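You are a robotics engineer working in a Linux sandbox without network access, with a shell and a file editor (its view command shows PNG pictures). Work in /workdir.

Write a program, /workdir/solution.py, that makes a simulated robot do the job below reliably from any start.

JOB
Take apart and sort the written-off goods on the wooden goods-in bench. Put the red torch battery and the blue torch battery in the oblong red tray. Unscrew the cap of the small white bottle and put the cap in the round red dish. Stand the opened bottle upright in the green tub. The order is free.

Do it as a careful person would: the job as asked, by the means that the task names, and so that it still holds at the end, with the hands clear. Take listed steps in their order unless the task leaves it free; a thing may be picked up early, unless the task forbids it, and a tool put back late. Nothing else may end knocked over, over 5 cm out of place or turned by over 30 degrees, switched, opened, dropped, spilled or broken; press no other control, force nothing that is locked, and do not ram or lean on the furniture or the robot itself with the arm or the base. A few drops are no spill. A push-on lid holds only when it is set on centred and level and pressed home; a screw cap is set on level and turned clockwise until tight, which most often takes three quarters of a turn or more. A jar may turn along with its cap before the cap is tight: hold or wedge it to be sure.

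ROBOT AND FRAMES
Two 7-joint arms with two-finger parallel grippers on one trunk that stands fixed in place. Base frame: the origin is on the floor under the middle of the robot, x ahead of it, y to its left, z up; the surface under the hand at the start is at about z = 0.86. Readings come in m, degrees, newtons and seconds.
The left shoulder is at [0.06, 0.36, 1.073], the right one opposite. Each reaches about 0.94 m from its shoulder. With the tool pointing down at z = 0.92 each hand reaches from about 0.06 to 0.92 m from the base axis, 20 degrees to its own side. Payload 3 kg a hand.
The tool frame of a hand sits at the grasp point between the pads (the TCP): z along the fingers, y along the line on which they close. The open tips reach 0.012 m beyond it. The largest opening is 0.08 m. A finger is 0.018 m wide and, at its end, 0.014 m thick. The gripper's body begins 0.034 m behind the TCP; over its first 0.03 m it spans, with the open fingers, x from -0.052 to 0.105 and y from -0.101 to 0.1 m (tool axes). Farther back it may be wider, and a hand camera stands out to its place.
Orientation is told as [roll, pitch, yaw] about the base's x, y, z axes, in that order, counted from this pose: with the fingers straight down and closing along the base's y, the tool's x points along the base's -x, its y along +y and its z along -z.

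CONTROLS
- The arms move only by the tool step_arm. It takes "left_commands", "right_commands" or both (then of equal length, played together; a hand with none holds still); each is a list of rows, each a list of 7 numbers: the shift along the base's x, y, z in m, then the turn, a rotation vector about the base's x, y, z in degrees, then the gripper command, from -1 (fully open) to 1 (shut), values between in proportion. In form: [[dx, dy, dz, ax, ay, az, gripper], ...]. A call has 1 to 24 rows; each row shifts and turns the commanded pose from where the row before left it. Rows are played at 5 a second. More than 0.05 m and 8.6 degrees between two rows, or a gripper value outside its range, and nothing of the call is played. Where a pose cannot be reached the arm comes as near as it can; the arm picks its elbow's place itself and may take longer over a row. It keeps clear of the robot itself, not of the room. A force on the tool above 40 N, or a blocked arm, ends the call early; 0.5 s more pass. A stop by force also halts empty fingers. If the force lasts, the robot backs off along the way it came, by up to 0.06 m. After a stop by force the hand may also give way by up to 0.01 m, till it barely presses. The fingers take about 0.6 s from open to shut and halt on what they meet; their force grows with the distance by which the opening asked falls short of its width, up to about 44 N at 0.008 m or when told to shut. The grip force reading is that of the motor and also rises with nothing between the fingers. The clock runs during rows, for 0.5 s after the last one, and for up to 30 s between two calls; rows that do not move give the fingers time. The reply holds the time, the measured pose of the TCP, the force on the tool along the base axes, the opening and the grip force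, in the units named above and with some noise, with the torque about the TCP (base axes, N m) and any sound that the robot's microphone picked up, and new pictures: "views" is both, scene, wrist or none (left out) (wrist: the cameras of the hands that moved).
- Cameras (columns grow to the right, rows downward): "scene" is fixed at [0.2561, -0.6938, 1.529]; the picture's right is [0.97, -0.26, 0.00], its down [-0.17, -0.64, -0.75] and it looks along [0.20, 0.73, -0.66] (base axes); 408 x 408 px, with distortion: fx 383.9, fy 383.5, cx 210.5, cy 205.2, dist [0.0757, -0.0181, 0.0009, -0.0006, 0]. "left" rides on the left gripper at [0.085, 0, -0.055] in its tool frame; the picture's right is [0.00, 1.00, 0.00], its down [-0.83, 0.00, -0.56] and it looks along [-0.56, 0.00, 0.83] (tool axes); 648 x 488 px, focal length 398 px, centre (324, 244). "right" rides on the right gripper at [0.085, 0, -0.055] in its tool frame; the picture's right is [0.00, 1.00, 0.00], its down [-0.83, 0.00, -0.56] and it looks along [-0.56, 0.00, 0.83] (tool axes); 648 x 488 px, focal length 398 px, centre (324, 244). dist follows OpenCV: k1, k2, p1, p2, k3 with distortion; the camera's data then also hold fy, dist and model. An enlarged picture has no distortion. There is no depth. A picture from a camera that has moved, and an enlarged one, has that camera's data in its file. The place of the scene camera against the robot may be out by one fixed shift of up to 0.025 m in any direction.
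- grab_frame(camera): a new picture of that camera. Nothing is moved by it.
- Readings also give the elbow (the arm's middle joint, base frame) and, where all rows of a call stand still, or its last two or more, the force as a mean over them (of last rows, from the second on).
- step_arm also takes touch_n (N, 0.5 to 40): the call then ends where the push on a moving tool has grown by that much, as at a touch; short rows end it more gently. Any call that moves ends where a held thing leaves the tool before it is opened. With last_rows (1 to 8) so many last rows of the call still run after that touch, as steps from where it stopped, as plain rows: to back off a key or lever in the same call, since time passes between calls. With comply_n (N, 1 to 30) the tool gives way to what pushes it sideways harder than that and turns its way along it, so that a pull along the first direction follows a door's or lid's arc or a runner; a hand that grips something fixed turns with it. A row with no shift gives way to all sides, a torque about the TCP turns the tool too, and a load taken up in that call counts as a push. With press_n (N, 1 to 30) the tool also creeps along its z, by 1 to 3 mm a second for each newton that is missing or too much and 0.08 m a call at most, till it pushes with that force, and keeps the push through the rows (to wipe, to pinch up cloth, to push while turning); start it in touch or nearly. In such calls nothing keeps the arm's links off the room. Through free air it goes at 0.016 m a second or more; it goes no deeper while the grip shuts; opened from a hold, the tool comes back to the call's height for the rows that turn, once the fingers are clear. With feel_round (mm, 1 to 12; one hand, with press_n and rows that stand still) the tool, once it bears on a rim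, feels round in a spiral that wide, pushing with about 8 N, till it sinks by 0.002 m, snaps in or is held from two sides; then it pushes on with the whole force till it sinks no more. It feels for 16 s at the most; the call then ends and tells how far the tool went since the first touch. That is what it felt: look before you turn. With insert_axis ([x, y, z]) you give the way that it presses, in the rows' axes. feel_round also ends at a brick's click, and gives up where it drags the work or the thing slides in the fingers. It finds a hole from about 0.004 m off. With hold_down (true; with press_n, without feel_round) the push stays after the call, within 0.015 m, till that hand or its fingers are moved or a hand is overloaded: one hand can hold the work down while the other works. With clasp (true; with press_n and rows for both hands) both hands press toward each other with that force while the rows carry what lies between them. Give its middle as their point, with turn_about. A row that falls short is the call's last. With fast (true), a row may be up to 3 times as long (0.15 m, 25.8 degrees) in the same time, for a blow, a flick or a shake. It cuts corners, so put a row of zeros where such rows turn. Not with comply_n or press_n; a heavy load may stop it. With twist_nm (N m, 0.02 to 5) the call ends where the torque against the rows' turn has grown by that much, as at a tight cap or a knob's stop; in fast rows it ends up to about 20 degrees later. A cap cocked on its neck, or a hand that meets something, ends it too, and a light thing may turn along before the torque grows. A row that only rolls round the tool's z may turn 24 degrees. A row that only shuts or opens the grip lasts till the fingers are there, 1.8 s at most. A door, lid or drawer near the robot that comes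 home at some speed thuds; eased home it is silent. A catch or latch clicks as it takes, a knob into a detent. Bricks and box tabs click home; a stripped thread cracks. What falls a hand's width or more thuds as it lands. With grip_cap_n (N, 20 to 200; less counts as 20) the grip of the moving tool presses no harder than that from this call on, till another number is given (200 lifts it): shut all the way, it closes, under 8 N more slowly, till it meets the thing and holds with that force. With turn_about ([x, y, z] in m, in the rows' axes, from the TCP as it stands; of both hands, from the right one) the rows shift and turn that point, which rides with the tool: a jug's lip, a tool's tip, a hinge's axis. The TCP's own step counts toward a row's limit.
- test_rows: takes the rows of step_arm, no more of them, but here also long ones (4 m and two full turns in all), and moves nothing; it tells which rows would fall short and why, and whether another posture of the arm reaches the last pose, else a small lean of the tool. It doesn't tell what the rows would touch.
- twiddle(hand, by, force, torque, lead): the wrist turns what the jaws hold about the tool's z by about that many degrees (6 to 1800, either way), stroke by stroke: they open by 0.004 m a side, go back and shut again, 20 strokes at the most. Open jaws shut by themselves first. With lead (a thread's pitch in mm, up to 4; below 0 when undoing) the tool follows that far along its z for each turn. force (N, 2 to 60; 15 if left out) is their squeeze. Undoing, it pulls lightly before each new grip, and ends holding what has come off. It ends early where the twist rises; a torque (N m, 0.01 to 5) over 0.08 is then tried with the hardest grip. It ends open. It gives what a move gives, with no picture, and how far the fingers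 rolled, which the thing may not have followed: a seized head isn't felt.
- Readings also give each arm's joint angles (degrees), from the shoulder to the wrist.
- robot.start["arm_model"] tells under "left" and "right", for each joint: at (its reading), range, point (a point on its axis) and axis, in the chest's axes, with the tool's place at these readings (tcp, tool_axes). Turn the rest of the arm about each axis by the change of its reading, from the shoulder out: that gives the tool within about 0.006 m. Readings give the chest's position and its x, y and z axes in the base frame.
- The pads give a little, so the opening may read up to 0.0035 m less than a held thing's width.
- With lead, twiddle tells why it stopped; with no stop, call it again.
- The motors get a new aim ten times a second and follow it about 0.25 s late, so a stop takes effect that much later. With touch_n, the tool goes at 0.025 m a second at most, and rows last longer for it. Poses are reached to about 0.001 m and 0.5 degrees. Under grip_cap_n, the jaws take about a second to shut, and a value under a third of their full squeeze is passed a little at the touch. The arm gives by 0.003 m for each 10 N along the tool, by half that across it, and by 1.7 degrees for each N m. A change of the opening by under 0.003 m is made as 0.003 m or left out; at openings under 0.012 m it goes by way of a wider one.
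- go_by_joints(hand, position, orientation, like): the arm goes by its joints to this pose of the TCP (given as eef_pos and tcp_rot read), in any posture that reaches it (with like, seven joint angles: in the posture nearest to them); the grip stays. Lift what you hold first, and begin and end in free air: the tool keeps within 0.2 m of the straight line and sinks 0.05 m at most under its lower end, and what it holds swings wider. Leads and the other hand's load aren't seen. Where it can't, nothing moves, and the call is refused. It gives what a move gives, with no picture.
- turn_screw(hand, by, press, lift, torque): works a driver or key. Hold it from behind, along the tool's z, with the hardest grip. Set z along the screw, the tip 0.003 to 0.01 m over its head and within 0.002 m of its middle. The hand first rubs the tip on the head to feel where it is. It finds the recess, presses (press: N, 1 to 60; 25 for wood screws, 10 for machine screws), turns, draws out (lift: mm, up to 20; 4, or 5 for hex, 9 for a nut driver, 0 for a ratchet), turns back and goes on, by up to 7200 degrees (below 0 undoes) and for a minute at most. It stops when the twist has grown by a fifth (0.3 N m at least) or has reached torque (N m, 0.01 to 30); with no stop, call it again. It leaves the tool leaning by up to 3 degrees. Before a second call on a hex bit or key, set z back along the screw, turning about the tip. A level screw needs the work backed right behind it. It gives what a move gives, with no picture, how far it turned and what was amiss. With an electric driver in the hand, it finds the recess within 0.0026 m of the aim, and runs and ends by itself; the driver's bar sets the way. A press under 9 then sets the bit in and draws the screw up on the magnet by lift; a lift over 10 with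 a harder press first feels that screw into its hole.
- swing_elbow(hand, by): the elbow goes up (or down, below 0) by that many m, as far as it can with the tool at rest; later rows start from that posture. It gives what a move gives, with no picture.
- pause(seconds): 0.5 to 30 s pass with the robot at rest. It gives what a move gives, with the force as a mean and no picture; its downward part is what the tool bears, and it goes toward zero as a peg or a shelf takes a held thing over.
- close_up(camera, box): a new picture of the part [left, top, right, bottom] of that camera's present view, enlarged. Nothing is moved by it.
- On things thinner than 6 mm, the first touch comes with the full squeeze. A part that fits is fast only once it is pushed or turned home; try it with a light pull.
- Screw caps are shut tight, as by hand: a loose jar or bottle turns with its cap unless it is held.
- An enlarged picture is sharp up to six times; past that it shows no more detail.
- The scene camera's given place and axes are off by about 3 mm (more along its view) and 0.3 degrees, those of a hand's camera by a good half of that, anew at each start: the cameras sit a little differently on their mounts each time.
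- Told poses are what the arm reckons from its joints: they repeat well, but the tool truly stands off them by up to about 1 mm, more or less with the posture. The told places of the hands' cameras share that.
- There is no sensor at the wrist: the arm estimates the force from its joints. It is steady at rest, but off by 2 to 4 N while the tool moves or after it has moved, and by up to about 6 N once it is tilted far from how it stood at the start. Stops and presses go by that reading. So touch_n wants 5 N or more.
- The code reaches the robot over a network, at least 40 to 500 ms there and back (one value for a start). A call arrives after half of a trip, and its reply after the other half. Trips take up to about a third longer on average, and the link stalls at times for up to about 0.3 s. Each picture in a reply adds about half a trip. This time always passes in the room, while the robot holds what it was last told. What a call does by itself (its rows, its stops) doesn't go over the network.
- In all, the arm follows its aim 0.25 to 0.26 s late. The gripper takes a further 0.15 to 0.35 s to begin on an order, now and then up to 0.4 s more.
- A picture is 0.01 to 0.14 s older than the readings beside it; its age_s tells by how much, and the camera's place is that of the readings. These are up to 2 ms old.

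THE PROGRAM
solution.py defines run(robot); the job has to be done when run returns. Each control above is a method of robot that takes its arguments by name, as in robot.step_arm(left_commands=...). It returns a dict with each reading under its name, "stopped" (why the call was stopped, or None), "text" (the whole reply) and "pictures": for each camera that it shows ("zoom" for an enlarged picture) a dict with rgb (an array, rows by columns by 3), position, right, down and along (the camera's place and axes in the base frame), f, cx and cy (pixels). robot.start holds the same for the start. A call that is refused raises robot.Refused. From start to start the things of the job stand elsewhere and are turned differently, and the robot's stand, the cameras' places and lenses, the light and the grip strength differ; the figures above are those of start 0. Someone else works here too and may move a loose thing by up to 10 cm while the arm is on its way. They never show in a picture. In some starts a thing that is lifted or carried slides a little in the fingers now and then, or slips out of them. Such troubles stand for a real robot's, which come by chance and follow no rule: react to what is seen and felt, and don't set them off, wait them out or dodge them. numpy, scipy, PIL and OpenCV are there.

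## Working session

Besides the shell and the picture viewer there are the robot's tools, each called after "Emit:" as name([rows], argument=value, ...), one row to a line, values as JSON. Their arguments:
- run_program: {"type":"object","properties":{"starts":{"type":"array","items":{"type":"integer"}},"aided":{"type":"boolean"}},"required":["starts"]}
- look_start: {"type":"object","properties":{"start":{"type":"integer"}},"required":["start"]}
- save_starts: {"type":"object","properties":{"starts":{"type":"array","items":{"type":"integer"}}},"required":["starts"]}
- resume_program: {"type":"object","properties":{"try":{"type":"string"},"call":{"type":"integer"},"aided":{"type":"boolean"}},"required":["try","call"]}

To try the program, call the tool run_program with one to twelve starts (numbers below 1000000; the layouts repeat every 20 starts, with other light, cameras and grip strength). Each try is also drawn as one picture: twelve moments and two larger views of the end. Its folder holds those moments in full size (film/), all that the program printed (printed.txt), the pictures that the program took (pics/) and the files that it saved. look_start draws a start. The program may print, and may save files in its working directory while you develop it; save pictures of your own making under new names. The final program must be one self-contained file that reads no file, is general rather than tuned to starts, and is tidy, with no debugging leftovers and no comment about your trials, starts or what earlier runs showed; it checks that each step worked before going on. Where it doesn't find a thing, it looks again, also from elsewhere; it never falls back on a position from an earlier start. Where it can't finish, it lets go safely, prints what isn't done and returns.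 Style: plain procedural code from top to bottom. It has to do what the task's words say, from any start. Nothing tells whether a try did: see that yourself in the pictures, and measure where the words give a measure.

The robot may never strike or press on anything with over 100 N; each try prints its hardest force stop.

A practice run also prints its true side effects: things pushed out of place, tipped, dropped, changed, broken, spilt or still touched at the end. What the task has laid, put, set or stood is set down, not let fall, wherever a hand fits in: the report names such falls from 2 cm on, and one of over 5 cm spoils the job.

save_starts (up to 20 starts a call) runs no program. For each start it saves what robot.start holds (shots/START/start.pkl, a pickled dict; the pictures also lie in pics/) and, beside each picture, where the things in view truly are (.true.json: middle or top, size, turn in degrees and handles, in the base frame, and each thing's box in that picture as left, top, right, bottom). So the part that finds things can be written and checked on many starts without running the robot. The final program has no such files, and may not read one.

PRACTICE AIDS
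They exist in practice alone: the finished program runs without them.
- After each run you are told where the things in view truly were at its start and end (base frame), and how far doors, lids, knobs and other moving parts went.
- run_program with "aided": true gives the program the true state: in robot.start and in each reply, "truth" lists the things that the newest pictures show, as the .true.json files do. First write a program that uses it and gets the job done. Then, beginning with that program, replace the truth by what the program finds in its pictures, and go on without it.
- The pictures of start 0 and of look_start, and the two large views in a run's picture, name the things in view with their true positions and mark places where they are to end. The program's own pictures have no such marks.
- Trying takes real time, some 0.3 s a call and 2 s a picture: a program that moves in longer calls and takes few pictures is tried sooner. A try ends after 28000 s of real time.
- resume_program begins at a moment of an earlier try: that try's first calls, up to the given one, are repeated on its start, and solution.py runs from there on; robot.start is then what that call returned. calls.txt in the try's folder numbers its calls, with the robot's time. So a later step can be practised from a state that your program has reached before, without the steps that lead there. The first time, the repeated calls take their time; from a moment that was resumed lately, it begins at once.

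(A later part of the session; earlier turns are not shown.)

```bash
cd /workdir && ls && cat build.sh && cat src/a_head.py && cat src/b_see.py
```

```text
bm.pkl
bm.py
build.sh
bv.py
col.py
crop.py
ev.py
kin.py
lg.sh
mkset.py
mont.py
ov.py
pics
runs
setA.pkl
shots
showf.py
solution.py
src
src_v1
start0
summ.py
t_reach.py
tr.py
tr2.py
trk.py
tune.py
v
#!/bin/bash
cd /workdir; cat src/a_head.py src/b_see.py src/c_act.py > solution.py
if [ "$1" = dev ]; then cat src/z_dev.py $2 >> solution.py; fi
python3 -c "import ast;ast.parse(open('/workdir/solution.py').read())"; wc -l solution.py
"""Sort the written-off goods: open bottle into the tub, its cap into the dish, batteries into the tray.

Things are found by fitting simple shapes to the pictures of the hand cameras. The bottle is opened
in the air: one hand, the holder, grips its body from the side while the other, the top hand,
unscrews the cap from above. Lengths are in metres, angles in degrees, places in the base frame.
"""
import cv2
import numpy as np
from scipy.spatial.transform import Rotation

X, Y, Z = np.eye(3)
SIDE = {"left": 1, "right": -1}
OTHER = {"left": "right", "right": "left"}
GOAL = {"bottle": "tub", "cap": "dish", "blue battery": "tray", "red battery": "tray"}
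CONTAINERS = ("tray", "dish", "tub")
TRIES = 8                     # mishaps with one thing before it is given up

BENCH = 0.86
FLOOR = 0.004                 # thickness of a container's floor
CLEAR = BENCH + 0.12          # what travels above this height passes over the things of the job
HOLD_LEVEL = BENCH + 0.195    # height of the holder, at which its camera passes over a battery
WIDE = 0.08                   # largest opening of the fingers
TIPS = 0.012                  # how far the fingertips reach beyond the grasp point
REACH = 0.74                  # from a shoulder, seen from above, with the fingers down
ACROSS = 0.17                 # how far a hand reaches beyond the robot's middle
TOUCH = 7                     # force in newtons that counts as a touch
SQUEEZE = 25                  # grip force in newtons

# Heights over a standing thing's foot at which it is gripped from above, and its width there.
GRIP = {"red battery": (0.04, 0.033), "blue battery": (0.04, 0.033), "cap": (0.012, 0.044),
        "capped bottle": (0.093, 0.044), "open bottle": (0.091, 0.037)}
BODY_GRIP = 0.024             # height over the bottle's foot at which the holder grips it

# Places from which the hands look over the bench: x, y toward the hand's own side, z and pitch.
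LOOKOUTS = ((0.33, 0.22, 1.27, 8), (0.33, 0.05, 1.22, 8), (0.33, 0.45, 1.25, 8), (0.52, 0.2, 1.22, 0))

UNSEEN = 0.4                  # match of what a picture does not show
STILL_THERE = 0.44            # least match for a thing at the place where it is expected
FOUND = 0.58                  # least match for a thing anywhere else
SURE = 0.7                    # match at which the search for a thing ends
STICK = 3.0                   # gain in match for each metre that it takes to shift a fitted shape
STEPS = (0.008, 0.004, 0.002, 0.001, 0.0005)
WOOD = np.array([0.21, -0.32])    # rough colour of wood: log of red and of blue over green
AROUND = np.arange(0, 360, 5)     # directions in which an outline is tested
RAYS = np.stack([np.cos(np.radians(AROUND)), np.sin(np.radians(AROUND))], axis=1)
THIRDS = (AROUND - AROUND[::6, None]) % 360 < 120


class Mishap(Exception):
    """A step did not work."""


# ---------------------------------------------------------------- shapes

def make_shape(profile, colours, tint, oblong=None):
    """A solid from (radius, height) pairs, with a colour for each band between two of them.

    The tint is the colour by which it is first picked out. With oblong (width to length) its
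    cross-section is a rounded rectangle.
    """
    count, power = (64, 14) if oblong else (24, 2)
    angle = np.arange(count) * 2 * np.pi / count
    unit = np.stack([np.cos(angle), np.sin(angle), 0 * angle], axis=1)
    unit = unit / (np.abs(unit) ** power).sum(axis=1, keepdims=True) ** (1 / power) * [1, oblong or 1, 1]
    radius, height = np.max(profile, axis=0)
    rings = np.array([unit * r + Z * (h - height / 2) for r, h in profile])
    rise = np.diff(rings, axis=0)
    shares = (0.2, 0.5, 0.8)
    spots = np.stack([rings[:-1] + share * rise for share in shares], axis=1)
    facets = np.cross(np.roll(spots, -1, axis=2) - np.roll(spots, 1, axis=2), rise[:, None])
    return {"rings": rings, "spots": spots.reshape(-1, 3), "facets": facets.reshape(-1, 3),
            "colours": np.repeat(colours, len(shares) * count), "palette": sorted(set(colours)), "tint": tint,
            "radius": radius, "height": height, "oblong": oblong}


CELL = [(0, 0), (0.0164, 0), (0.0164, 0.0585), (0, 0.0585)]
BODY = [(0, 0), (0.0235, 0), (0.026, 0.004), (0.026, 0.062), (0.0225, 0.071), (0.0178, 0.077)]
SHAPES = {
    "red battery": make_shape(CELL, ["pale", "red", "pale"], "red"),
    "blue battery": make_shape(CELL, ["pale", "blue", "pale"], "blue"),
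    "capped bottle": make_shape(BODY + [(0.0178, 0.081), (0.0215, 0.081), (0.0215, 0.098), (0, 0.098)],
                                ["pale"] * 9, "pale"),
    "open bottle": make_shape(BODY + [(0.0178, 0.086), (0, 0.086)], ["pale"] * 7, "pale"),
    "cap": make_shape([(0, 0), (0.021, 0), (0.021, 0.016), (0, 0.016)], ["pale"] * 3, "pale"),
    "dish": make_shape([(0, 0), (0.038, 0), (0.058, 0.036), (0, 0.036)], ["red"] * 3, "red"),
    "tray": make_shape([(0, 0), (0.096, 0), (0.098, 0.045), (0, 0.045)], ["red"] * 3, "red", 0.7),
    "tub": make_shape([(0, 0), (0.066, 0), (0.068, 0.06), (0, 0.06)], ["green"] * 3, "green", 0.9),
}


def turn(axis, degrees):
    return Rotation.from_rotvec(np.asarray(axis) * degrees, degrees=True).as_matrix()


def placed(thing, points):
    """Points of a thing's shape in the base frame. A thing is a dict with kind, middle and axes."""
    return points @ thing["axes"].T + thing["middle"]


def solid(thing, scale=1.0):
    return placed(thing, scale * SHAPES[thing["kind"]]["rings"].reshape(-1, 3))


def is_upright(thing):
    return thing["axes"][2, 2] > 0.9


def heading(vector):
    return np.degrees(np.arctan2(vector[1], vector[0]))


def depth_inside(container, point):
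    """How far a point lies inside a container's rim, seen from above; below 0 outside."""
    rim = placed(container, SHAPES[container["kind"]]["rings"][-2])[:, :2]
    return cv2.pointPolygonTest((rim * 1000).astype(np.float32), (point[0] * 1000, point[1] * 1000), True) / 1000


# ---------------------------------------------------------------- pictures

def ramp(value, low, high):
    return np.clip((value - low) / (high - low), 0, 1)


def project(view, points):
    rays = points - view["position"]
    depth = np.maximum(rays @ view["along"], 0.01)
    return np.stack([view["cx"] + view["f"] * (rays @ view["right"]) / depth,
                     view["cy"] + view["f"] * (rays @ view["down"]) / depth], axis=-1)


def sample(image, pixels):
    pixels = np.atleast_2d(pixels).astype(np.float32)
    values = cv2.remap(image, pixels.reshape(-1, pixels.shape[-2], 2), None, cv2.INTER_LINEAR)
    return values.reshape(pixels.shape[:-1] + image.shape[2:])


def wood_colour(chroma, guess):
    """The commonest colour near the guess: the bench's wood, as this camera shows it."""
    values = chroma[::4, ::4].reshape(-1, 2)
    for reach in (0.2, 0.12, 0.08, 0.08):
        near = values[np.linalg.norm(values - guess, axis=1) < reach]
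        if len(near) > len(values) / 10:
            guess = np.median(near, axis=0)
    return guess


def make_view(picture, wood):
    """A picture with its colour maps, taken relative to the wood."""
    view = dict(picture)
    light = np.log(cv2.GaussianBlur(picture["rgb"].astype(np.float32), (0, 0), 0.8) + 8)
    chroma = light[..., [0, 2]] - light[..., [1]]
    view["light"], view["wood"] = light, wood_colour(chroma, wood)
    red, blue = np.moveaxis(chroma - view["wood"].astype(np.float32), -1, 0)
    redness, blueness = 0.85 * red + 0.52 * blue, 0.85 * blue - 0.52 * red
    view["blue"] = ramp(blue - 0.1 * np.maximum(red, 0), 0.42, 0.54)
    view["red"] = ramp(redness, 0.1, 0.24) * (1 - view["blue"])
    view["green"] = ramp(-redness, 0.1, 0.25)
    view["pale"] = ramp(blueness, 0.08, 0.2) * ramp(np.abs(redness), 0.25, 0.13) * (1 - view["blue"])
    view["open"] = np.ones(redness.shape, np.float32)
    return view


def without(view, solids):
    """A view less what these solids cover, each given by points on it."""
    view = dict(view, open=view["open"].copy())
    for points in solids:
        cv2.fillConvexPoly(view["open"], cv2.convexHull(project(view, points).astype(np.int32)), 0)
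    return view


def finger_solids(position, axes, width):
    """The two fingers of a hand, each as the corners of its tip and of its shank."""
    tip = [(x, y, z) for x in (-0.012, 0.012) for y in (-0.002, 0.018) for z in (-0.012, 0.014)]
    shank = [(x, y, z) for x in (-0.014, 0.014) for y, z in ((0.006, 0), (0.019, 0.006), (0.01, -0.04), (0.04, -0.04))]
    return [position + ((np.array(part) + Y * width / 2) * [1, side, 1]) @ axes.T
            for part in (tip, shank) for side in (-1, 1)]


def rim_of(points):
    """For each of the rays from the origin, where it leaves the points' convex hull, and the outward direction there."""
    corners = cv2.convexHull(points.reshape(-1, 2).astype(np.float32))[:, 0]
    outward = (np.roll(corners, -1, axis=0) - corners)[:, ::-1] * [1, -1]
    outward /= np.linalg.norm(outward, axis=1, keepdims=True) + 1e-12
    slope = RAYS @ outward.T + 1e-12
    reach = (corners * outward).sum(axis=1) / slope
    leave = np.where(slope > 0, reach, np.inf)
    hit = leave.min(axis=1) > np.where(slope < 0, reach, 0).max(axis=1)
    return np.where(hit, leave.min(axis=1), 0), outward[leave.argmin(axis=1)]


def outline(view, thing):
    """Pixels round a thing's outline in a picture, the outward direction at each, and whether each is of use.

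    Of no use is the metal end of a lying battery, which mirrors the bench.
    """
    middle = project(view, thing["middle"])
    rings = project(view, placed(thing, SHAPES[thing["kind"]]["rings"])) - middle
    radius, outward = rim_of(rings[:len(BODY)])
    if "bottle" in thing["kind"]:
        top_radius, top_outward = rim_of(rings[len(BODY) - 1:])
        radius, outward = np.maximum(radius, top_radius), np.where((top_radius > radius)[:, None], top_outward, outward)
    useful = np.ones(len(RAYS), bool)
    end_on = (view["position"] - thing["middle"]) @ thing["axes"][:, 2]
    if "battery" in thing["kind"] and not is_upright(thing) and abs(end_on) > 0.04:
        useful = rim_of(rings[-2 if end_on > 0 else 1])[0] < radius - 0.5
    return middle + RAYS * radius[:, None], outward, useful


def border_match(view, thing):
    """How well a picture shows a border all along a thing's outline, and what share of that is in view."""
    pixels, outward, useful = outline(view, thing)
    scale = view["f"] / ((thing["middle"] - view["position"]) @ view["along"])
    steps = 0.8 + scale * np.array([0.0003, 0.0015, 0.004])
    pairs = pixels + np.array([-steps, steps])[..., None, None] * outward
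    seen = sample(view["open"], pairs).min(axis=0) * useful
    inner, outer = np.stack([sample(view[colour], pairs) for colour in SHAPES[thing["kind"]]["palette"]], axis=1)
    contrast = ramp(np.abs(np.diff(sample(view["light"], pairs), axis=0)[0]).max(axis=-1), 0.04, 0.2)
    alike = np.minimum((inner * outer).sum(axis=0), 1)
    border = np.maximum(np.minimum(inner.sum(axis=0), 1) - alike * (1 - 0.75 * contrast), 0)
    border, seen = (border * seen).mean(axis=0), seen.mean(axis=0)
    whole = border.sum() / max(seen.sum(), 1)
    weakest_third = ((THIRDS @ border + 4 * whole) / (THIRDS @ seen + 4)).min()
    return np.sqrt(whole * weakest_third), seen.mean()


def colour_match(view, thing):
    """How well a picture shows each of a thing's colours on the faces that are turned toward it."""
    shape = SHAPES[thing["kind"]]
    spots = placed(thing, shape["spots"])
    facing = np.maximum(((view["position"] - spots) * (shape["facets"] @ thing["axes"].T)).sum(axis=1), 0)
    spots = project(view, spots)
    facing = facing * sample(view["open"], spots)
    doubt = 0.02 * facing.sum() + 1e-12
    shares = []
    for colour in shape["palette"] if is_upright(thing) else [shape["tint"]]:
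        weight = facing * (shape["colours"] == colour)
        shares.append((weight @ sample(view[colour], spots) + 0.5 * doubt) / (weight.sum() + doubt))
    return ramp(min(shares), 0.0, 0.55)


def match(view, thing):
    """How well a picture shows the thing in this pose, from 0 to 1."""
    if (thing["middle"] - view["position"]) @ view["along"] < 0.04:
        return 0.0
    border, shown = border_match(view, thing)
    return float((border * shown + UNSEEN * (1 - shown)) * colour_match(view, thing))


def refine(view, thing, shifts, pivots, steps=STEPS):
    """Shift a thing along the shifts and turn it about the pivots till it matches best."""
    best = dict(thing, score=match(view, thing))
    for step in steps:
        moves = [(sign * step * np.asarray(way), np.eye(3)) for way in shifts for sign in (1, -1)]
        moves += [(0, turn(axis, sign * step * 1200)) for axis in pivots for sign in (1, -1)]
        for _ in range(12):
            before = best
            for shift, rotation in moves:
                trial = dict(best, middle=best["middle"] + shift, axes=rotation @ best["axes"])
                trial["score"] = match(view, trial)
                if trial["score"] > best["score"] + STICK * step:
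                    best = trial
            if best is before:
                break
    return best


def likely_places(view, colour, radius, height, count):
    """Places on the bench over which a picture shows a patch of this colour and about this size."""
    cell = 0.004
    grid = np.stack(np.meshgrid(np.arange(0.15, 1.0, cell), np.arange(-0.8, 0.8, cell), indexing="ij"), axis=-1)
    pixels = project(view, np.dstack([grid, np.full(grid.shape[:2], BENCH + height)]))
    patch = sample(view[colour] * view["open"], pixels)
    size = radius / cell
    middle = cv2.GaussianBlur(patch, (0, 0), 0.6 * size)
    merit = (middle - 0.7 * cv2.GaussianBlur(patch, (0, 0), 1.6 * size)) * (middle > 0.2)
    places = []
    while len(places) < count and merit.max() > 0.05:
        row, column = np.unravel_index(merit.argmax(), merit.shape)
        places.append(grid[row, column])
        cv2.circle(merit, (int(column), int(row)), int(0.55 * size), 0, -1)
    return places


def resting(kind, place, axes, containers):
    """A thing of this kind at rest on the bench, or on the floor of the container it is in."""
    shape = SHAPES[kind]
    inside = kind not in CONTAINERS and any(depth_inside(box, place) > 0.01 for box in containers)
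    rise = shape["height"] / 2 if axes[2, 2] > 0.9 else shape["radius"]
    return {"kind": kind, "axes": axes, "middle": np.array([place[0], place[1], BENCH + FLOOR * inside + rise])}


def settle(view, guess, containers, steps=STEPS):
    """The pose at rest, near a guess, that matches a picture best."""
    thing = resting(guess["kind"], guess["middle"], guess["axes"], containers)
    turns = SHAPES[thing["kind"]]["oblong"] or not is_upright(thing)
    return refine(view, thing, [X, Y], [Z] if turns else [], steps)


def follow(view, thing, containers):
    """The pose at rest, within a few centimetres of where a thing was, that matches a picture best."""
    span = np.arange(-2, 3) * 0.007
    guesses = [resting(thing["kind"], thing["middle"] + [x, y, 0], thing["axes"], containers) for x in span for y in span]
    merits = [match(view, guess) - STICK * np.linalg.norm(guess["middle"] - thing["middle"]) for guess in guesses]
    return settle(view, guesses[np.argmax(merits)], containers)


def is_in_wall(thing, containers):
    return thing["kind"] not in CONTAINERS and any(-0.003 < depth_inside(box, thing["middle"]) < 0.017 for box in containers)


def search(view, kind, containers):
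    """The poses at rest, standing and lying, in which a picture shows a thing of this kind best."""
    shape = SHAPES[kind]
    families = [[turn(Z, yaw) for yaw in range(0, 180, 15)] if shape["oblong"] else [np.eye(3)]]
    if kind not in CONTAINERS:
        ends = (0, 180) if "bottle" in kind else (0,)
        families += [[turn(Z, end + yaw) @ turn(Y, 90) for yaw in range(0, 180, 30)] for end in ends]
    places = likely_places(view, shape["tint"], shape["radius"], shape["height"] / 2, 90)
    if "battery" in kind:
        places += likely_places(view, "pale", shape["radius"], shape["height"], 10)
    found = []
    for family in families:
        guesses = [resting(kind, place, axes, containers) for place in places for axes in family]
        guesses = [guess for guess in guesses if not is_in_wall(guess, containers)]
        guesses.sort(key=lambda guess: -np.prod(border_match(view, guess)) * colour_match(view, guess))
        rough = [settle(view, guess, containers, STEPS[:2]) for guess in guesses[:10]]
        rough.sort(key=lambda thing: -thing["score"])
        found += [thing for thing in rough if not is_in_wall(thing, containers)][:1]
    return [settle(view, thing, containers) for thing in found]
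```

```bash
cd /workdir && cat src/c_act.py
```

```text
# ---------------------------------------------------------------- moving the hands

def tool_axes(yaw, pitch):
    return turn(Z, yaw) @ turn(Y, pitch) @ np.diag([-1.0, 1.0, -1.0])


def tool_pose(job, hand):
    turned = Rotation.from_euler("xyz", job["now"][hand + "_tcp_rot"], degrees=True).as_matrix()
    return np.array(job["now"][hand + "_eef_pos"]), turned @ tool_axes(0, 0)


def tool_angles(job, hand):
    """Yaw and pitch of a hand. The yaw counts the wrist's winding, so it may pass half a turn."""
    axes = tool_pose(job, hand)[1]
    yaw = heading(axes[:, 1]) - 90
    wound = SIDE[hand] * (job["now"][hand + "_joint angles"][6] - 20)
    yaw += 360 * round((wound - yaw) / 360)
    return yaw, np.degrees(np.arctan2(-axes[:, 2] @ turn(Z, yaw)[:, 0], -axes[2, 2]))


def is_level(job, hand):
    return tool_angles(job, hand)[1] < -20


def from_shoulder(hand, place):
    return np.asarray(place)[:2] - [0.06, 0.36 * SIDE[hand]]


def reaches(hand, place):
    return np.linalg.norm(from_shoulder(hand, place)) < REACH and SIDE[hand] * place[1] > -ACROSS


def yaw_range(hand, place):
    """The yaws that the wrist's last joint allows at a place, with the fingers down."""
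    return np.sort(heading(from_shoulder(hand, place)) + SIDE[hand] * np.array([-200, 110]))


def width(job, hand):
    return job["now"][hand + "_gripper_width"]


def at_height(place, height):
    return np.array([place[0], place[1], height])


def play(job, hand, rows, **options):
    """Play rows of shifts and turns with the hand's present opening. Tells whether they ran to their end."""
    grip = 1 - 2 * job["opening"][hand] / WIDE
    rows = [[float(value) for value in (*row, grip)] for row in rows]
    for first in range(0, len(rows), 24):
        job["now"].update(job["robot"].step_arm(**{hand + "_commands": rows[first:first + 24]}, **options))
        if job["now"]["stopped"]:
            return False
    return True


def set_opening(job, hand, opening, force=SQUEEZE):
    job["opening"][hand] = min(opening, WIDE)
    play(job, hand, [np.zeros(6)] * 2, grip_cap_n=force)


def wait(job, seconds=0.5):
    job["now"].update(job["robot"].pause(seconds=seconds))


def check_holds(job):
    """Make sure that the hands still hold what they gripped."""
    for hand, load in job["load"].items():
        if load and width(job, hand) < 0.6 * load["width"]:
            job["things"][load["name"]] = dict(carried(job, hand), lost=True)
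            job["load"][hand] = None
            raise Mishap(f"the {load['name']} slipped out of the {hand} hand")


def move(job, hand, place, yaw=None, pitch=0, pace=0.03, feel=False):
    """Move a hand in a straight line. With feel it stops at a touch, and tells whether it arrived."""
    start, axes = tool_pose(job, hand)
    angles = np.array(tool_angles(job, hand))
    change = np.array([angles[0] if yaw is None else yaw, pitch]) - angles
    count = int(max(np.linalg.norm(place - start) / pace, np.abs(change).sum() / 7)) + 1
    rows = []
    for row in range(1, count + 1):
        before, axes = axes, tool_axes(*(angles + change * row / count))
        rows.append([*(place - start) / count, *Rotation.from_matrix(axes @ before.T).as_rotvec(degrees=True)])
    ended = play(job, hand, rows, **({"touch_n": TOUCH} if feel else {}))
    if not ended:
        wait(job, 1)
    check_holds(job)
    reached, reached_axes = tool_pose(job, hand)
    off = np.degrees(Rotation.from_matrix(reached_axes @ axes.T).magnitude())
    if (ended or not feel) and (np.linalg.norm(reached - place) > 0.008 or off > 5):
        raise Mishap(f"the {hand} hand did not get to {np.round(place, 3)}")
    return ended


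def hang(job, hand):
    """How far the lowest point of a hand, or of its load, lies under the grasp point."""
    load = job["load"][hand]
    return max(TIPS, solid(load)[:, 2].max()) if load else TIPS


def rise(job, hand, height):
    here = tool_pose(job, hand)[0]
    if here[2] < height - 0.005:
        move(job, hand, at_height(here, height), pace=0.02)


def travel(job, hand, place, yaw, pitch=0):
    """Go to a place with the fingers down: up, over what is in the way, and down."""
    level = CLEAR + hang(job, hand)
    if job["load"][OTHER[hand]] and np.linalg.norm((place - tool_pose(job, hand)[0])[:2]) > 0.05:
        level = max(level, HOLD_LEVEL + 0.08 + hang(job, hand))
    rise(job, hand, level)
    if not job["load"][hand]:
        job["opening"][hand] = WIDE
    if place[2] < level - 0.005:
        move(job, hand, at_height(place, level), yaw, pitch)
    move(job, hand, place, yaw, pitch)


def beside(job, hand, back, up=0.0):
    """A place on the way along which a hand comes from its own side to where the bottle is opened."""
    return job["station"] + SIDE[hand] * back * Y + up * Z


def turn_level(job, hand):
    """Bring a hand level, camera below, pointing at the place where the bottle is opened."""
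    travel(job, hand, beside(job, hand, 0.3, 0.12), -90 * SIDE[hand])
    move(job, hand, beside(job, hand, 0.22, 0.08), -90 * SIDE[hand], -90)


def turn_down(job, hand):
    """Draw a level hand back and point its fingers down again."""
    if not is_level(job, hand):
        return
    here = tool_pose(job, hand)[0]
    if here[2] < HOLD_LEVEL + 0.05:
        move(job, hand, here + 0.06 * SIDE[hand] * Y, pitch=-90, pace=0.02)
        move(job, hand, beside(job, hand, 0.22, 0.08), pitch=-90)
    move(job, hand, beside(job, hand, 0.3, 0.12), -90 * SIDE[hand])


def park(job, hand):
    """Take a hand out of the way, unless it holds something."""
    place = np.array([0.33, 0.42 * SIDE[hand], 1.25])
    if not job["load"][hand] and np.linalg.norm(tool_pose(job, hand)[0] - place) > 0.01:
        turn_down(job, hand)
        travel(job, hand, place, 0)


# ---------------------------------------------------------------- looking

def kind_of(job, name):
    return name if name != "bottle" else "capped bottle" if job["capped"] else "open bottle"


def holds(job, hand, name):
    return bool(job["load"][hand]) and job["load"][hand]["name"] == name


def is_held(job, name):
    return any(holds(job, hand, name) for hand in SIDE)


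def known(job):
    """The things that rest at a known place, by name."""
    return {name: thing for name, thing in job["things"].items() if not thing.get("lost") and not is_held(job, name)}


def containers(job):
    return [thing for name, thing in known(job).items() if name in CONTAINERS]


def carried(job, hand):
    """A hand's load in the base frame."""
    position, axes = tool_pose(job, hand)
    load = job["load"][hand]
    return {"kind": load["kind"], "middle": position + axes @ load["middle"], "axes": axes @ load["axes"]}


def take_view(job, hand):
    """A view from a hand's camera, less its fingers and its load."""
    wait(job)
    check_holds(job)
    view = make_view(job["robot"].grab_frame(camera=hand)["pictures"][hand], job["wood"][hand])
    job["wood"][hand] = view["wood"]
    load = [solid(carried(job, hand), 1.2)] if job["load"][hand] else []
    return without(view, finger_solids(*tool_pose(job, hand), width(job, hand)) + load)


def lose(job, name, why):
    job["things"][name]["lost"] = True
    raise Mishap(f"the {name} {why}")


def track(job, view, name):
    """See that a thing is still about where it was, and note its exact pose. Gives how far off it was."""
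    before = job["things"][name]
    thing = follow(view, before, containers(job))
    off = np.linalg.norm(thing["middle"] - before["middle"])
    if thing["score"] < STILL_THERE or off > 0.03:
        lose(job, name, "is not where it was expected")
    job["things"][name] = thing
    return off


def note(job, view, name, last):
    """Search a view for a thing, and note it if it shows better than so far. Far from its last place it counts less."""
    others = [solid(thing, 1.1) for other, thing in known(job).items()
              if name in GOAL and other in GOAL and other != name and match(view, thing) > 0.25]
    others += [solid(carried(job, hand), 1.3) for hand in SIDE if job["load"][hand]]
    for thing in search(without(view, others), kind_of(job, name), containers(job)):
        if last:
            thing["score"] -= 0.1 * ramp(np.linalg.norm((thing["middle"] - last["middle"])[:2]), 0.15, 0.3)
        if thing["score"] > known(job).get(name, {"score": FOUND})["score"]:
            job["things"][name] = thing


def find(job, names):
    """Look from high up for those of these things whose place is not known, from more places if need be."""
    sought = {name: job["things"].get(name) for name in names if name not in known(job) and not is_held(job, name)}
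    hands = [hand for hand in SIDE if not (job["load"][hand] and is_level(job, hand))]
    rounds = [[(hand, [x, y * SIDE[hand], z], pitch) for hand in hands] for x, y, z, pitch in LOOKOUTS]
    for x, y, _ in (last["middle"] for last in sought.values() if last):
        hand = max(hands, key=lambda hand: (bool(job["load"][hand]), SIDE[hand] * y))
        rounds.insert(0, [(hand, [np.clip(x - 0.1, 0.3, 0.55), SIDE[hand] * np.clip(SIDE[hand] * y + 0.12, 0, 0.45), 1.21], 5)])
    for lookouts in rounds:
        if all(known(job).get(name, {"score": 0})["score"] > SURE for name in sought):
            break
        views = []
        for hand, place, pitch in lookouts:
            park(job, OTHER[hand])
            turn_down(job, hand)
            travel(job, hand, np.array(place), 0, pitch)
            views.append(take_view(job, hand))
        for name, last in sought.items():
            for view in views:
                note(job, view, name, last)
    for name in sought:
        if name not in known(job):
            raise Mishap(f"the {name} is not to be seen")


def look_into(job, hand, target, height, yaw=0):
    """Take a view of a whole container from this height, and note where it is."""
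    box = job["things"][target]
    back = (0.055 if target == "tray" else 0.0) * turn(Z, yaw)[:, 0]
    travel(job, hand, at_height(box["middle"] - back, height), yaw)
    view = take_view(job, hand)
    track(job, view, target)
    return view


def is_done(job, name):
    things = known(job)
    if name not in things or GOAL[name] not in things or depth_inside(things[GOAL[name]], things[name]["middle"]) < 0.012:
        return False
    return name != "bottle" or (is_upright(things[name]) and not job["capped"])


# ---------------------------------------------------------------- picking up and setting down

def obstacles(job, name):
    """Points on the known things other than this one."""
    things = [thing for other, thing in known(job).items() if other != name]
    things += [carried(job, hand) for hand in SIDE if job["load"][hand] and not holds(job, hand, name)]
    points = [np.zeros((1, 3))]
    for thing in things:
        shape = SHAPES[thing["kind"]]
        if thing["kind"] in CONTAINERS:
            points.append(placed(thing, shape["rings"][-2]))
        else:
            points += [solid(thing), placed(thing, shape["spots"])]
    return np.vstack(points)


def room(points, place, yaw, opening, load_radius=0.0):
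    """The gap that a hand, come down from above to this place, keeps from the points."""
    local = (points - place) @ tool_axes(yaw, 0)
    gaps = []
    for back, front, across, lowest in ((-0.01, 0.01, opening / 2 + 0.02, TIPS), (-0.052, 0.04, 0.102, -0.034),
                                        (0.0, 0.105, 0.025, -0.034)):
        gaps.append(np.max([back - local[:, 0], local[:, 0] - front, np.abs(local[:, 1]) - across,
                            local[:, 2] - lowest], axis=0).min())
    if load_radius:
        gaps.append(np.hypot(local[:, 0], local[:, 1]).min() - load_radius)
    return min(gaps)


def plan_grip(job, hand, name, liked_yaw):
    """Place, yaw and width at which to grip a thing from above."""
    thing = job["things"][name]
    shape, axis = SHAPES[thing["kind"]], thing["axes"][:, 2]
    low, high = yaw_range(hand, thing["middle"])
    if is_upright(thing):
        height, size = GRIP[thing["kind"]]
        place = thing["middle"] + (height - shape["height"] / 2) * Z
        yaws = [yaw for yaw in range(-180, 181, 15) if low <= yaw <= high]
    else:
        place, size = thing["middle"] + 0.002 * Z, 2 * shape["radius"]
        yaws = heading(axis) + np.arange(-360, 361, 360 if name == "bottle" else 180)
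        beyond = np.abs(yaws - np.clip(yaws, low, high))
        yaws = np.clip(yaws[beyond == beyond.min()], low, high)
        if name == "bottle":
            place = place + (BODY_GRIP - shape["height"] / 2) * axis
    points = obstacles(job, name)
    yaw = max(yaws, key=lambda yaw: min(room(points, place, yaw, size + 0.026), 0.015) - 3e-5 * abs(yaw - liked_yaw))
    return at_height(place, max(place[2], BENCH + FLOOR + TIPS + 0.001)), yaw, size


def close_on(job, hand, name, thing, sizes):
    """Shut the fingers on a thing that should be one of these widths; if it is not, open them again."""
    opening = job["opening"][hand]
    set_opening(job, hand, 0)
    wait(job)
    if np.abs(width(job, hand) + 0.001 - np.array(sizes)).min() > 0.005:
        set_opening(job, hand, opening)
        raise Mishap(f"the {hand} hand got no grip on the {name}")
    position, axes = tool_pose(job, hand)
    job["load"][hand] = {"name": name, "kind": thing["kind"], "width": width(job, hand),
                         "middle": (thing["middle"] - position) @ axes * [1, 0, 1], "axes": axes.T @ thing["axes"]}


def set_capped(job, capped):
    """Note whether the cap is on the bottle."""
    job["capped"] = capped
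    job["things"].pop("cap", None)
    for load in job["load"].values():
        if load and load["name"] == "bottle":
            growth = SHAPES[kind_of(job, "bottle")]["height"] - SHAPES[load["kind"]]["height"]
            load.update(kind=kind_of(job, "bottle"), middle=load["middle"] + growth / 2 * load["axes"][:, 2])


def close_on_top(job, hand, bottle):
    """Grip the top of the standing bottle. Its width tells whether the cap is on."""
    cap, neck = GRIP["capped bottle"][1], GRIP["open bottle"][1]
    close_on(job, hand, "bottle", bottle, (cap, neck))
    capped = width(job, hand) > (cap + neck) / 2
    if capped != job["capped"]:
        set_capped(job, capped)


def pick(job, hand, name):
    """Grip a thing from above, looking at it again and again on the way down, and lift it."""
    top = solid(job["things"][name])[:, 2].max()
    place, yaw, size = plan_grip(job, hand, name, 0)
    travel(job, hand, at_height(place, top + 0.11), yaw)
    for height in (top + 0.11, max(top + 0.03, BENCH + 0.08)):
        move(job, hand, at_height(place, height), yaw)
        track(job, take_view(job, hand), name)
        place, yaw, size = plan_grip(job, hand, name, yaw)
        job["opening"][hand] = min(size + 0.026, WIDE)
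        move(job, hand, at_height(place, height), yaw)
    if not move(job, hand, place, yaw, pace=0.005, feel=True):
        lose(job, name, "could not be reached without touching something")
    if track(job, take_view(job, hand), name) > 0.009:
        raise Mishap(f"the {name} has moved")
    thing = job["things"][name]
    job["things"][name] = dict(thing, lost=True)
    if name == "bottle" and is_upright(thing):
        close_on_top(job, hand, thing)
    else:
        close_on(job, hand, name, thing, size)
    rise(job, hand, CLEAR + hang(job, hand))


def plan_spot(job, hand, target):
    """Place and yaw of a hand at which its load rests in a container, or on the bench if there is none."""
    load = job["load"][hand]
    shape = SHAPES[load["kind"]]
    if target:
        box = job["things"][target]
        shifts = (0.015, -0.045, 0.045, -0.015) if target == "tray" else (0,)
        spots = [box["middle"] + shift * box["axes"][:, 0] * np.sign(box["axes"][0, 0] + 1e-6) for shift in shifts]
    else:
        spots = [job["station"] + [x, y, 0] for x in (0, -0.04, -0.08) for y in (0, 0.04, -0.04, 0.08, -0.08)]
        spots = [spot for spot in spots if reaches("left", spot) and reaches("right", spot)]
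    height = BENCH + (FLOOR if target else 0) + hang(job, hand)
    radius = np.hypot(*solid(load)[:, :2].T).max()
    points = obstacles(job, load["name"])
    options = [(at_height(spot, height), yaw) for spot in spots for yaw in sorted(range(-90, 91, 15), key=abs)
               if yaw_range(hand, spot)[0] <= yaw <= yaw_range(hand, spot)[1]]
    enough = 0.01 if target else 0.03
    gaps = [min(room(points, *option, load["width"] + 0.01, radius), enough) - 3e-5 * abs(option[1]) for option in options]
    return options[np.argmax(gaps)]


def lower(job, hand, place):
    """Lower a load till it rests."""
    lowest = max(place[2] - 0.004, place[2] - hang(job, hand) + TIPS + 0.002)
    if move(job, hand, place + 0.008 * Z, pace=0.004, feel=True):
        move(job, hand, at_height(place, lowest), pace=0.0015, feel=True)
    if tool_pose(job, hand)[0][2] > place[2] + 0.028:
        raise Mishap(f"something is in the way of the {job['load'][hand]['name']}")


def let_go(job, hand):
    """Open the fingers, only a little so that they do not jam in a container, and rise clear."""
    load = job["load"][hand]
    job["things"][load["name"]] = carried(job, hand)
    job["load"][hand] = None
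    set_opening(job, hand, load["width"] + (0.008 if load["name"] == "cap" else 0.016))
    move(job, hand, tool_pose(job, hand)[0] + 0.05 * Z, pace=0.01)
    rise(job, hand, CLEAR + TIPS)


def put(job, hand, target):
    """Set a hand's load down in a container, and see that it is in there."""
    name = job["load"][hand]["name"]
    find(job, [target])
    look_into(job, hand, target, CLEAR + hang(job, hand), plan_spot(job, hand, target)[1])
    place, yaw = plan_spot(job, hand, target)
    move(job, hand, at_height(place, CLEAR + hang(job, hand)), yaw)
    move(job, hand, place + 0.075 * Z, yaw, pace=0.02)
    if track(job, take_view(job, hand), target) > 0.015:
        raise Mishap(f"the {target} has moved")
    lower(job, hand, place)
    let_go(job, hand)
    confirm(job, hand, [name])


def confirm(job, hand, names):
    """See from above that these things are in their container."""
    rise(job, hand, BENCH + 0.29)
    view = look_into(job, hand, GOAL[names[0]], BENCH + 0.29)
    for name in names:
        track(job, view, name)
        if not is_done(job, name):
            raise Mishap(f"the {name} is not in the {GOAL[name]} as it should be")


def put_aside(job, hand):
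    """Set a hand's load down at a free place on the bench."""
    turn_down(job, hand)
    place, yaw = plan_spot(job, hand, None)
    travel(job, hand, place + 0.1 * Z, yaw)
    lower(job, hand, place)
    let_go(job, hand)


def nearer_hand(place):
    return "left" if place[1] > 0 else "right"


def fetch(job, hand, name):
    """Pick a thing up. If it is out of this hand's reach, the other hand first brings it to the middle."""
    place = job["things"][name]["middle"]
    if hand != nearer_hand(place) and not reaches(hand, place):
        park(job, hand)
        pick(job, OTHER[hand], name)
        put_aside(job, OTHER[hand])
    park(job, OTHER[hand])
    turn_down(job, hand)
    pick(job, hand, name)


# ---------------------------------------------------------------- opening the bottle

def release_body(job, holder):
    job["load"][holder] = None
    set_opening(job, holder, WIDE)


def hand_over(job, top, holder):
    """The holder grips the body of the bottle that hangs from the top hand."""
    if not is_level(job, holder):
        park(job, holder)
        travel(job, top, job["station"] + (GRIP["capped bottle"][0] - BODY_GRIP) * Z, 0)
        turn_level(job, holder)
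        move(job, holder, beside(job, holder, 0.06), pitch=-90)
    move(job, top, job["station"] + (GRIP["capped bottle"][0] - BODY_GRIP) * Z, 0, pace=0.01)
    if not move(job, holder, beside(job, holder, 0.002), pitch=-90, pace=0.005, feel=True):
        turn_down(job, holder)
        raise Mishap("something is in the way of the hand that is to hold the bottle")
    close_on(job, holder, "bottle", carried(job, top), 2 * SHAPES["open bottle"]["radius"])


def see_in_holder(job, top, holder):
    """Measure with the top hand's camera how the bottle sits in the holder, where it may have slid."""
    bottle = carried(job, holder)
    view = take_view(job, top)
    grip = tool_pose(job, holder)[0]
    guesses = [dict(bottle, middle=grip + turn(X, tilt) @ (bottle["middle"] - grip) - slide * Z, axes=turn(X, tilt) @ bottle["axes"])
               for slide in (0, 0.008, 0.016) for tilt in (0, -10, 10, -20, 20, -35, 35)]
    guesses.sort(key=lambda guess: -match(view, guess))
    bottle = max((refine(view, guess, [Y, Z], [X], STEPS[1:]) for guess in guesses[:4]), key=lambda thing: thing["score"])
    if bottle["score"] < STILL_THERE:
        raise Mishap("the bottle is not seen in the hand that holds it")
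    position, axes = tool_pose(job, holder)
    job["load"][holder].update(middle=(bottle["middle"] - position) @ axes, axes=axes.T @ bottle["axes"])


def top_of(bottle):
    return placed(bottle, (GRIP[bottle["kind"]][0] - SHAPES[bottle["kind"]]["height"] / 2) * Z)


def take_top(job, top, holder):
    """The top hand grips the cap, or the neck, of the bottle in the holder, which first sets it upright."""
    travel(job, top, job["station"] + 0.14 * Z, 0)
    for _ in range(3):
        see_in_holder(job, top, holder)
        axis = carried(job, holder)["axes"][:, 2]
        lean = np.degrees(np.arctan2(SIDE[holder] * axis[1], axis[2]))
        if abs(lean) < 6:
            break
        move(job, holder, job["station"], pitch=np.clip(tool_angles(job, holder)[1] - lean, -115, -65))
    place = top_of(carried(job, holder))
    job["opening"][top] = GRIP["capped bottle"][1] + 0.024
    move(job, top, place + 0.03 * Z)
    if not move(job, top, place, pace=0.005, feel=True):
        raise Mishap("something is in the way of the hand that is to grip the bottle's top")
    close_on_top(job, top, carried(job, holder))


def unscrew(job, top, holder):
    """Turn the cap off the bottle that both hands hold, and lift it clear."""
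    size = job["load"][top]["width"]
    set_opening(job, holder, 0, job["holding force"])
    job["load"][top] = None
    job["now"].update(job["robot"].twiddle(hand=top, by=-720, force=SQUEEZE, torque=2, lead=-3))
    gripped = abs(width(job, top) - size) < 0.003
    if gripped and move(job, top, tool_pose(job, top)[0] + 0.03 * Z, pace=0.004, feel=True):
        set_capped(job, False)
        job["load"][top] = {"name": "cap", "kind": "cap", "width": size, "middle": 0.004 * Z, "axes": tool_axes(0, 0)}
        check_holds(job)
        return
    job["holding force"] = 200
    set_opening(job, top, size + 0.02)
    raise Mishap("the cap has not come off")


# ---------------------------------------------------------------- the job

def sort_away(job, name):
    """Take a loose thing to its container."""
    hand = nearer_hand(job["things"][GOAL[name]]["middle"])
    if holds(job, OTHER[hand], name):
        put_aside(job, OTHER[hand])
    if not holds(job, hand, name):
        fetch(job, hand, name)
    put(job, hand, GOAL[name])


def sort_bottle(job):
    """Go on with the bottle from where it is, till its cap is off or, if that is so, till it stands in the tub."""
    top, holder = job["top"], OTHER[job["top"]]
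    if not is_held(job, "bottle"):
        fetch(job, top if is_upright(job["things"]["bottle"]) else holder, "bottle")
    if job["load"][holder] and not job["load"][top]:
        if not is_level(job, holder):
            turn_level(job, holder)
        if np.linalg.norm(tool_pose(job, holder)[0] - job["station"]) > 0.01:
            move(job, holder, job["station"], pitch=-90)
        take_top(job, top, holder)
    if job["load"][holder] and (not job["capped"] or tool_pose(job, top)[0][2] < HOLD_LEVEL + 0.064):
        release_body(job, holder)
    if job["capped"]:
        if not job["load"][holder]:
            hand_over(job, top, holder)
        unscrew(job, top, holder)
    else:
        park(job, holder)
        put(job, top, "tub")


def give_up(job, name):
    """Set a thing down on the bench if a hand still holds it."""
    if all(holds(job, hand, name) for hand in SIDE):
        release_body(job, OTHER[job["top"]])
    for hand in SIDE:
        if holds(job, hand, name):
            park(job, OTHER[hand])
            put_aside(job, hand)


def attempt(step, job, *arguments):
    """Run a step. Tells whether it worked, and prints why if not."""
    try:
        step(job, *arguments)
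    except (Mishap, job["robot"].Refused) as mishap:
        print(f"Mishap: {mishap}.")
        return False
    return True


def work_on(job, name):
    find(job, [GOAL[name], name])
    if is_done(job, name):
        return
    if name == "bottle":
        sort_bottle(job)
    else:
        sort_away(job, name)


def check_container(job, target):
    """See that what has been put in a container is still there."""
    names = [name for name in GOAL if GOAL[name] == target and is_done(job, name)]
    if names:
        hand = nearer_hand(job["things"][target]["middle"])
        park(job, OTHER[hand])
        confirm(job, hand, names)


def run(robot):
    job = {"robot": robot, "now": dict(robot.start), "things": {}, "capped": True, "holding force": SQUEEZE,
           "opening": dict.fromkeys(SIDE, WIDE), "load": dict.fromkeys(SIDE), "wood": dict.fromkeys(SIDE, WOOD)}
    attempt(find, job, [*CONTAINERS, "bottle", "blue battery", "red battery"])
    bottle, tub = (job["things"].get(name, {"middle": np.zeros(3)})["middle"] for name in ("bottle", "tub"))
    job["station"] = np.clip(bottle, [0.44, -0.15, HOLD_LEVEL], [0.58, 0.15, HOLD_LEVEL])
    job["top"] = nearer_hand(tub)

    mishaps = dict.fromkeys(GOAL, 0)
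    for _ in range(3):
        while True:
            names = [name for name in GOAL if not is_done(job, name) and not (name == "cap" and job["capped"])
                     and mishaps[name] < TRIES + 3 * is_held(job, name)]
            if not names:
                break
            name = min(names, key=lambda name: (not is_held(job, name), not holds(job, job["top"], name), mishaps[name]))
            if not attempt(work_on if mishaps[name] < TRIES else give_up, job, name):
                mishaps[name] += 1
        checks = [attempt(check_container, job, target) for target in CONTAINERS]
        if all(checks):
            break
    for hand in SIDE:
        attempt(park, job, hand)

    for name, target in GOAL.items():
        print(f"{'Done' if is_done(job, name) else 'Not done'}: the {name} into the {target}.")
```

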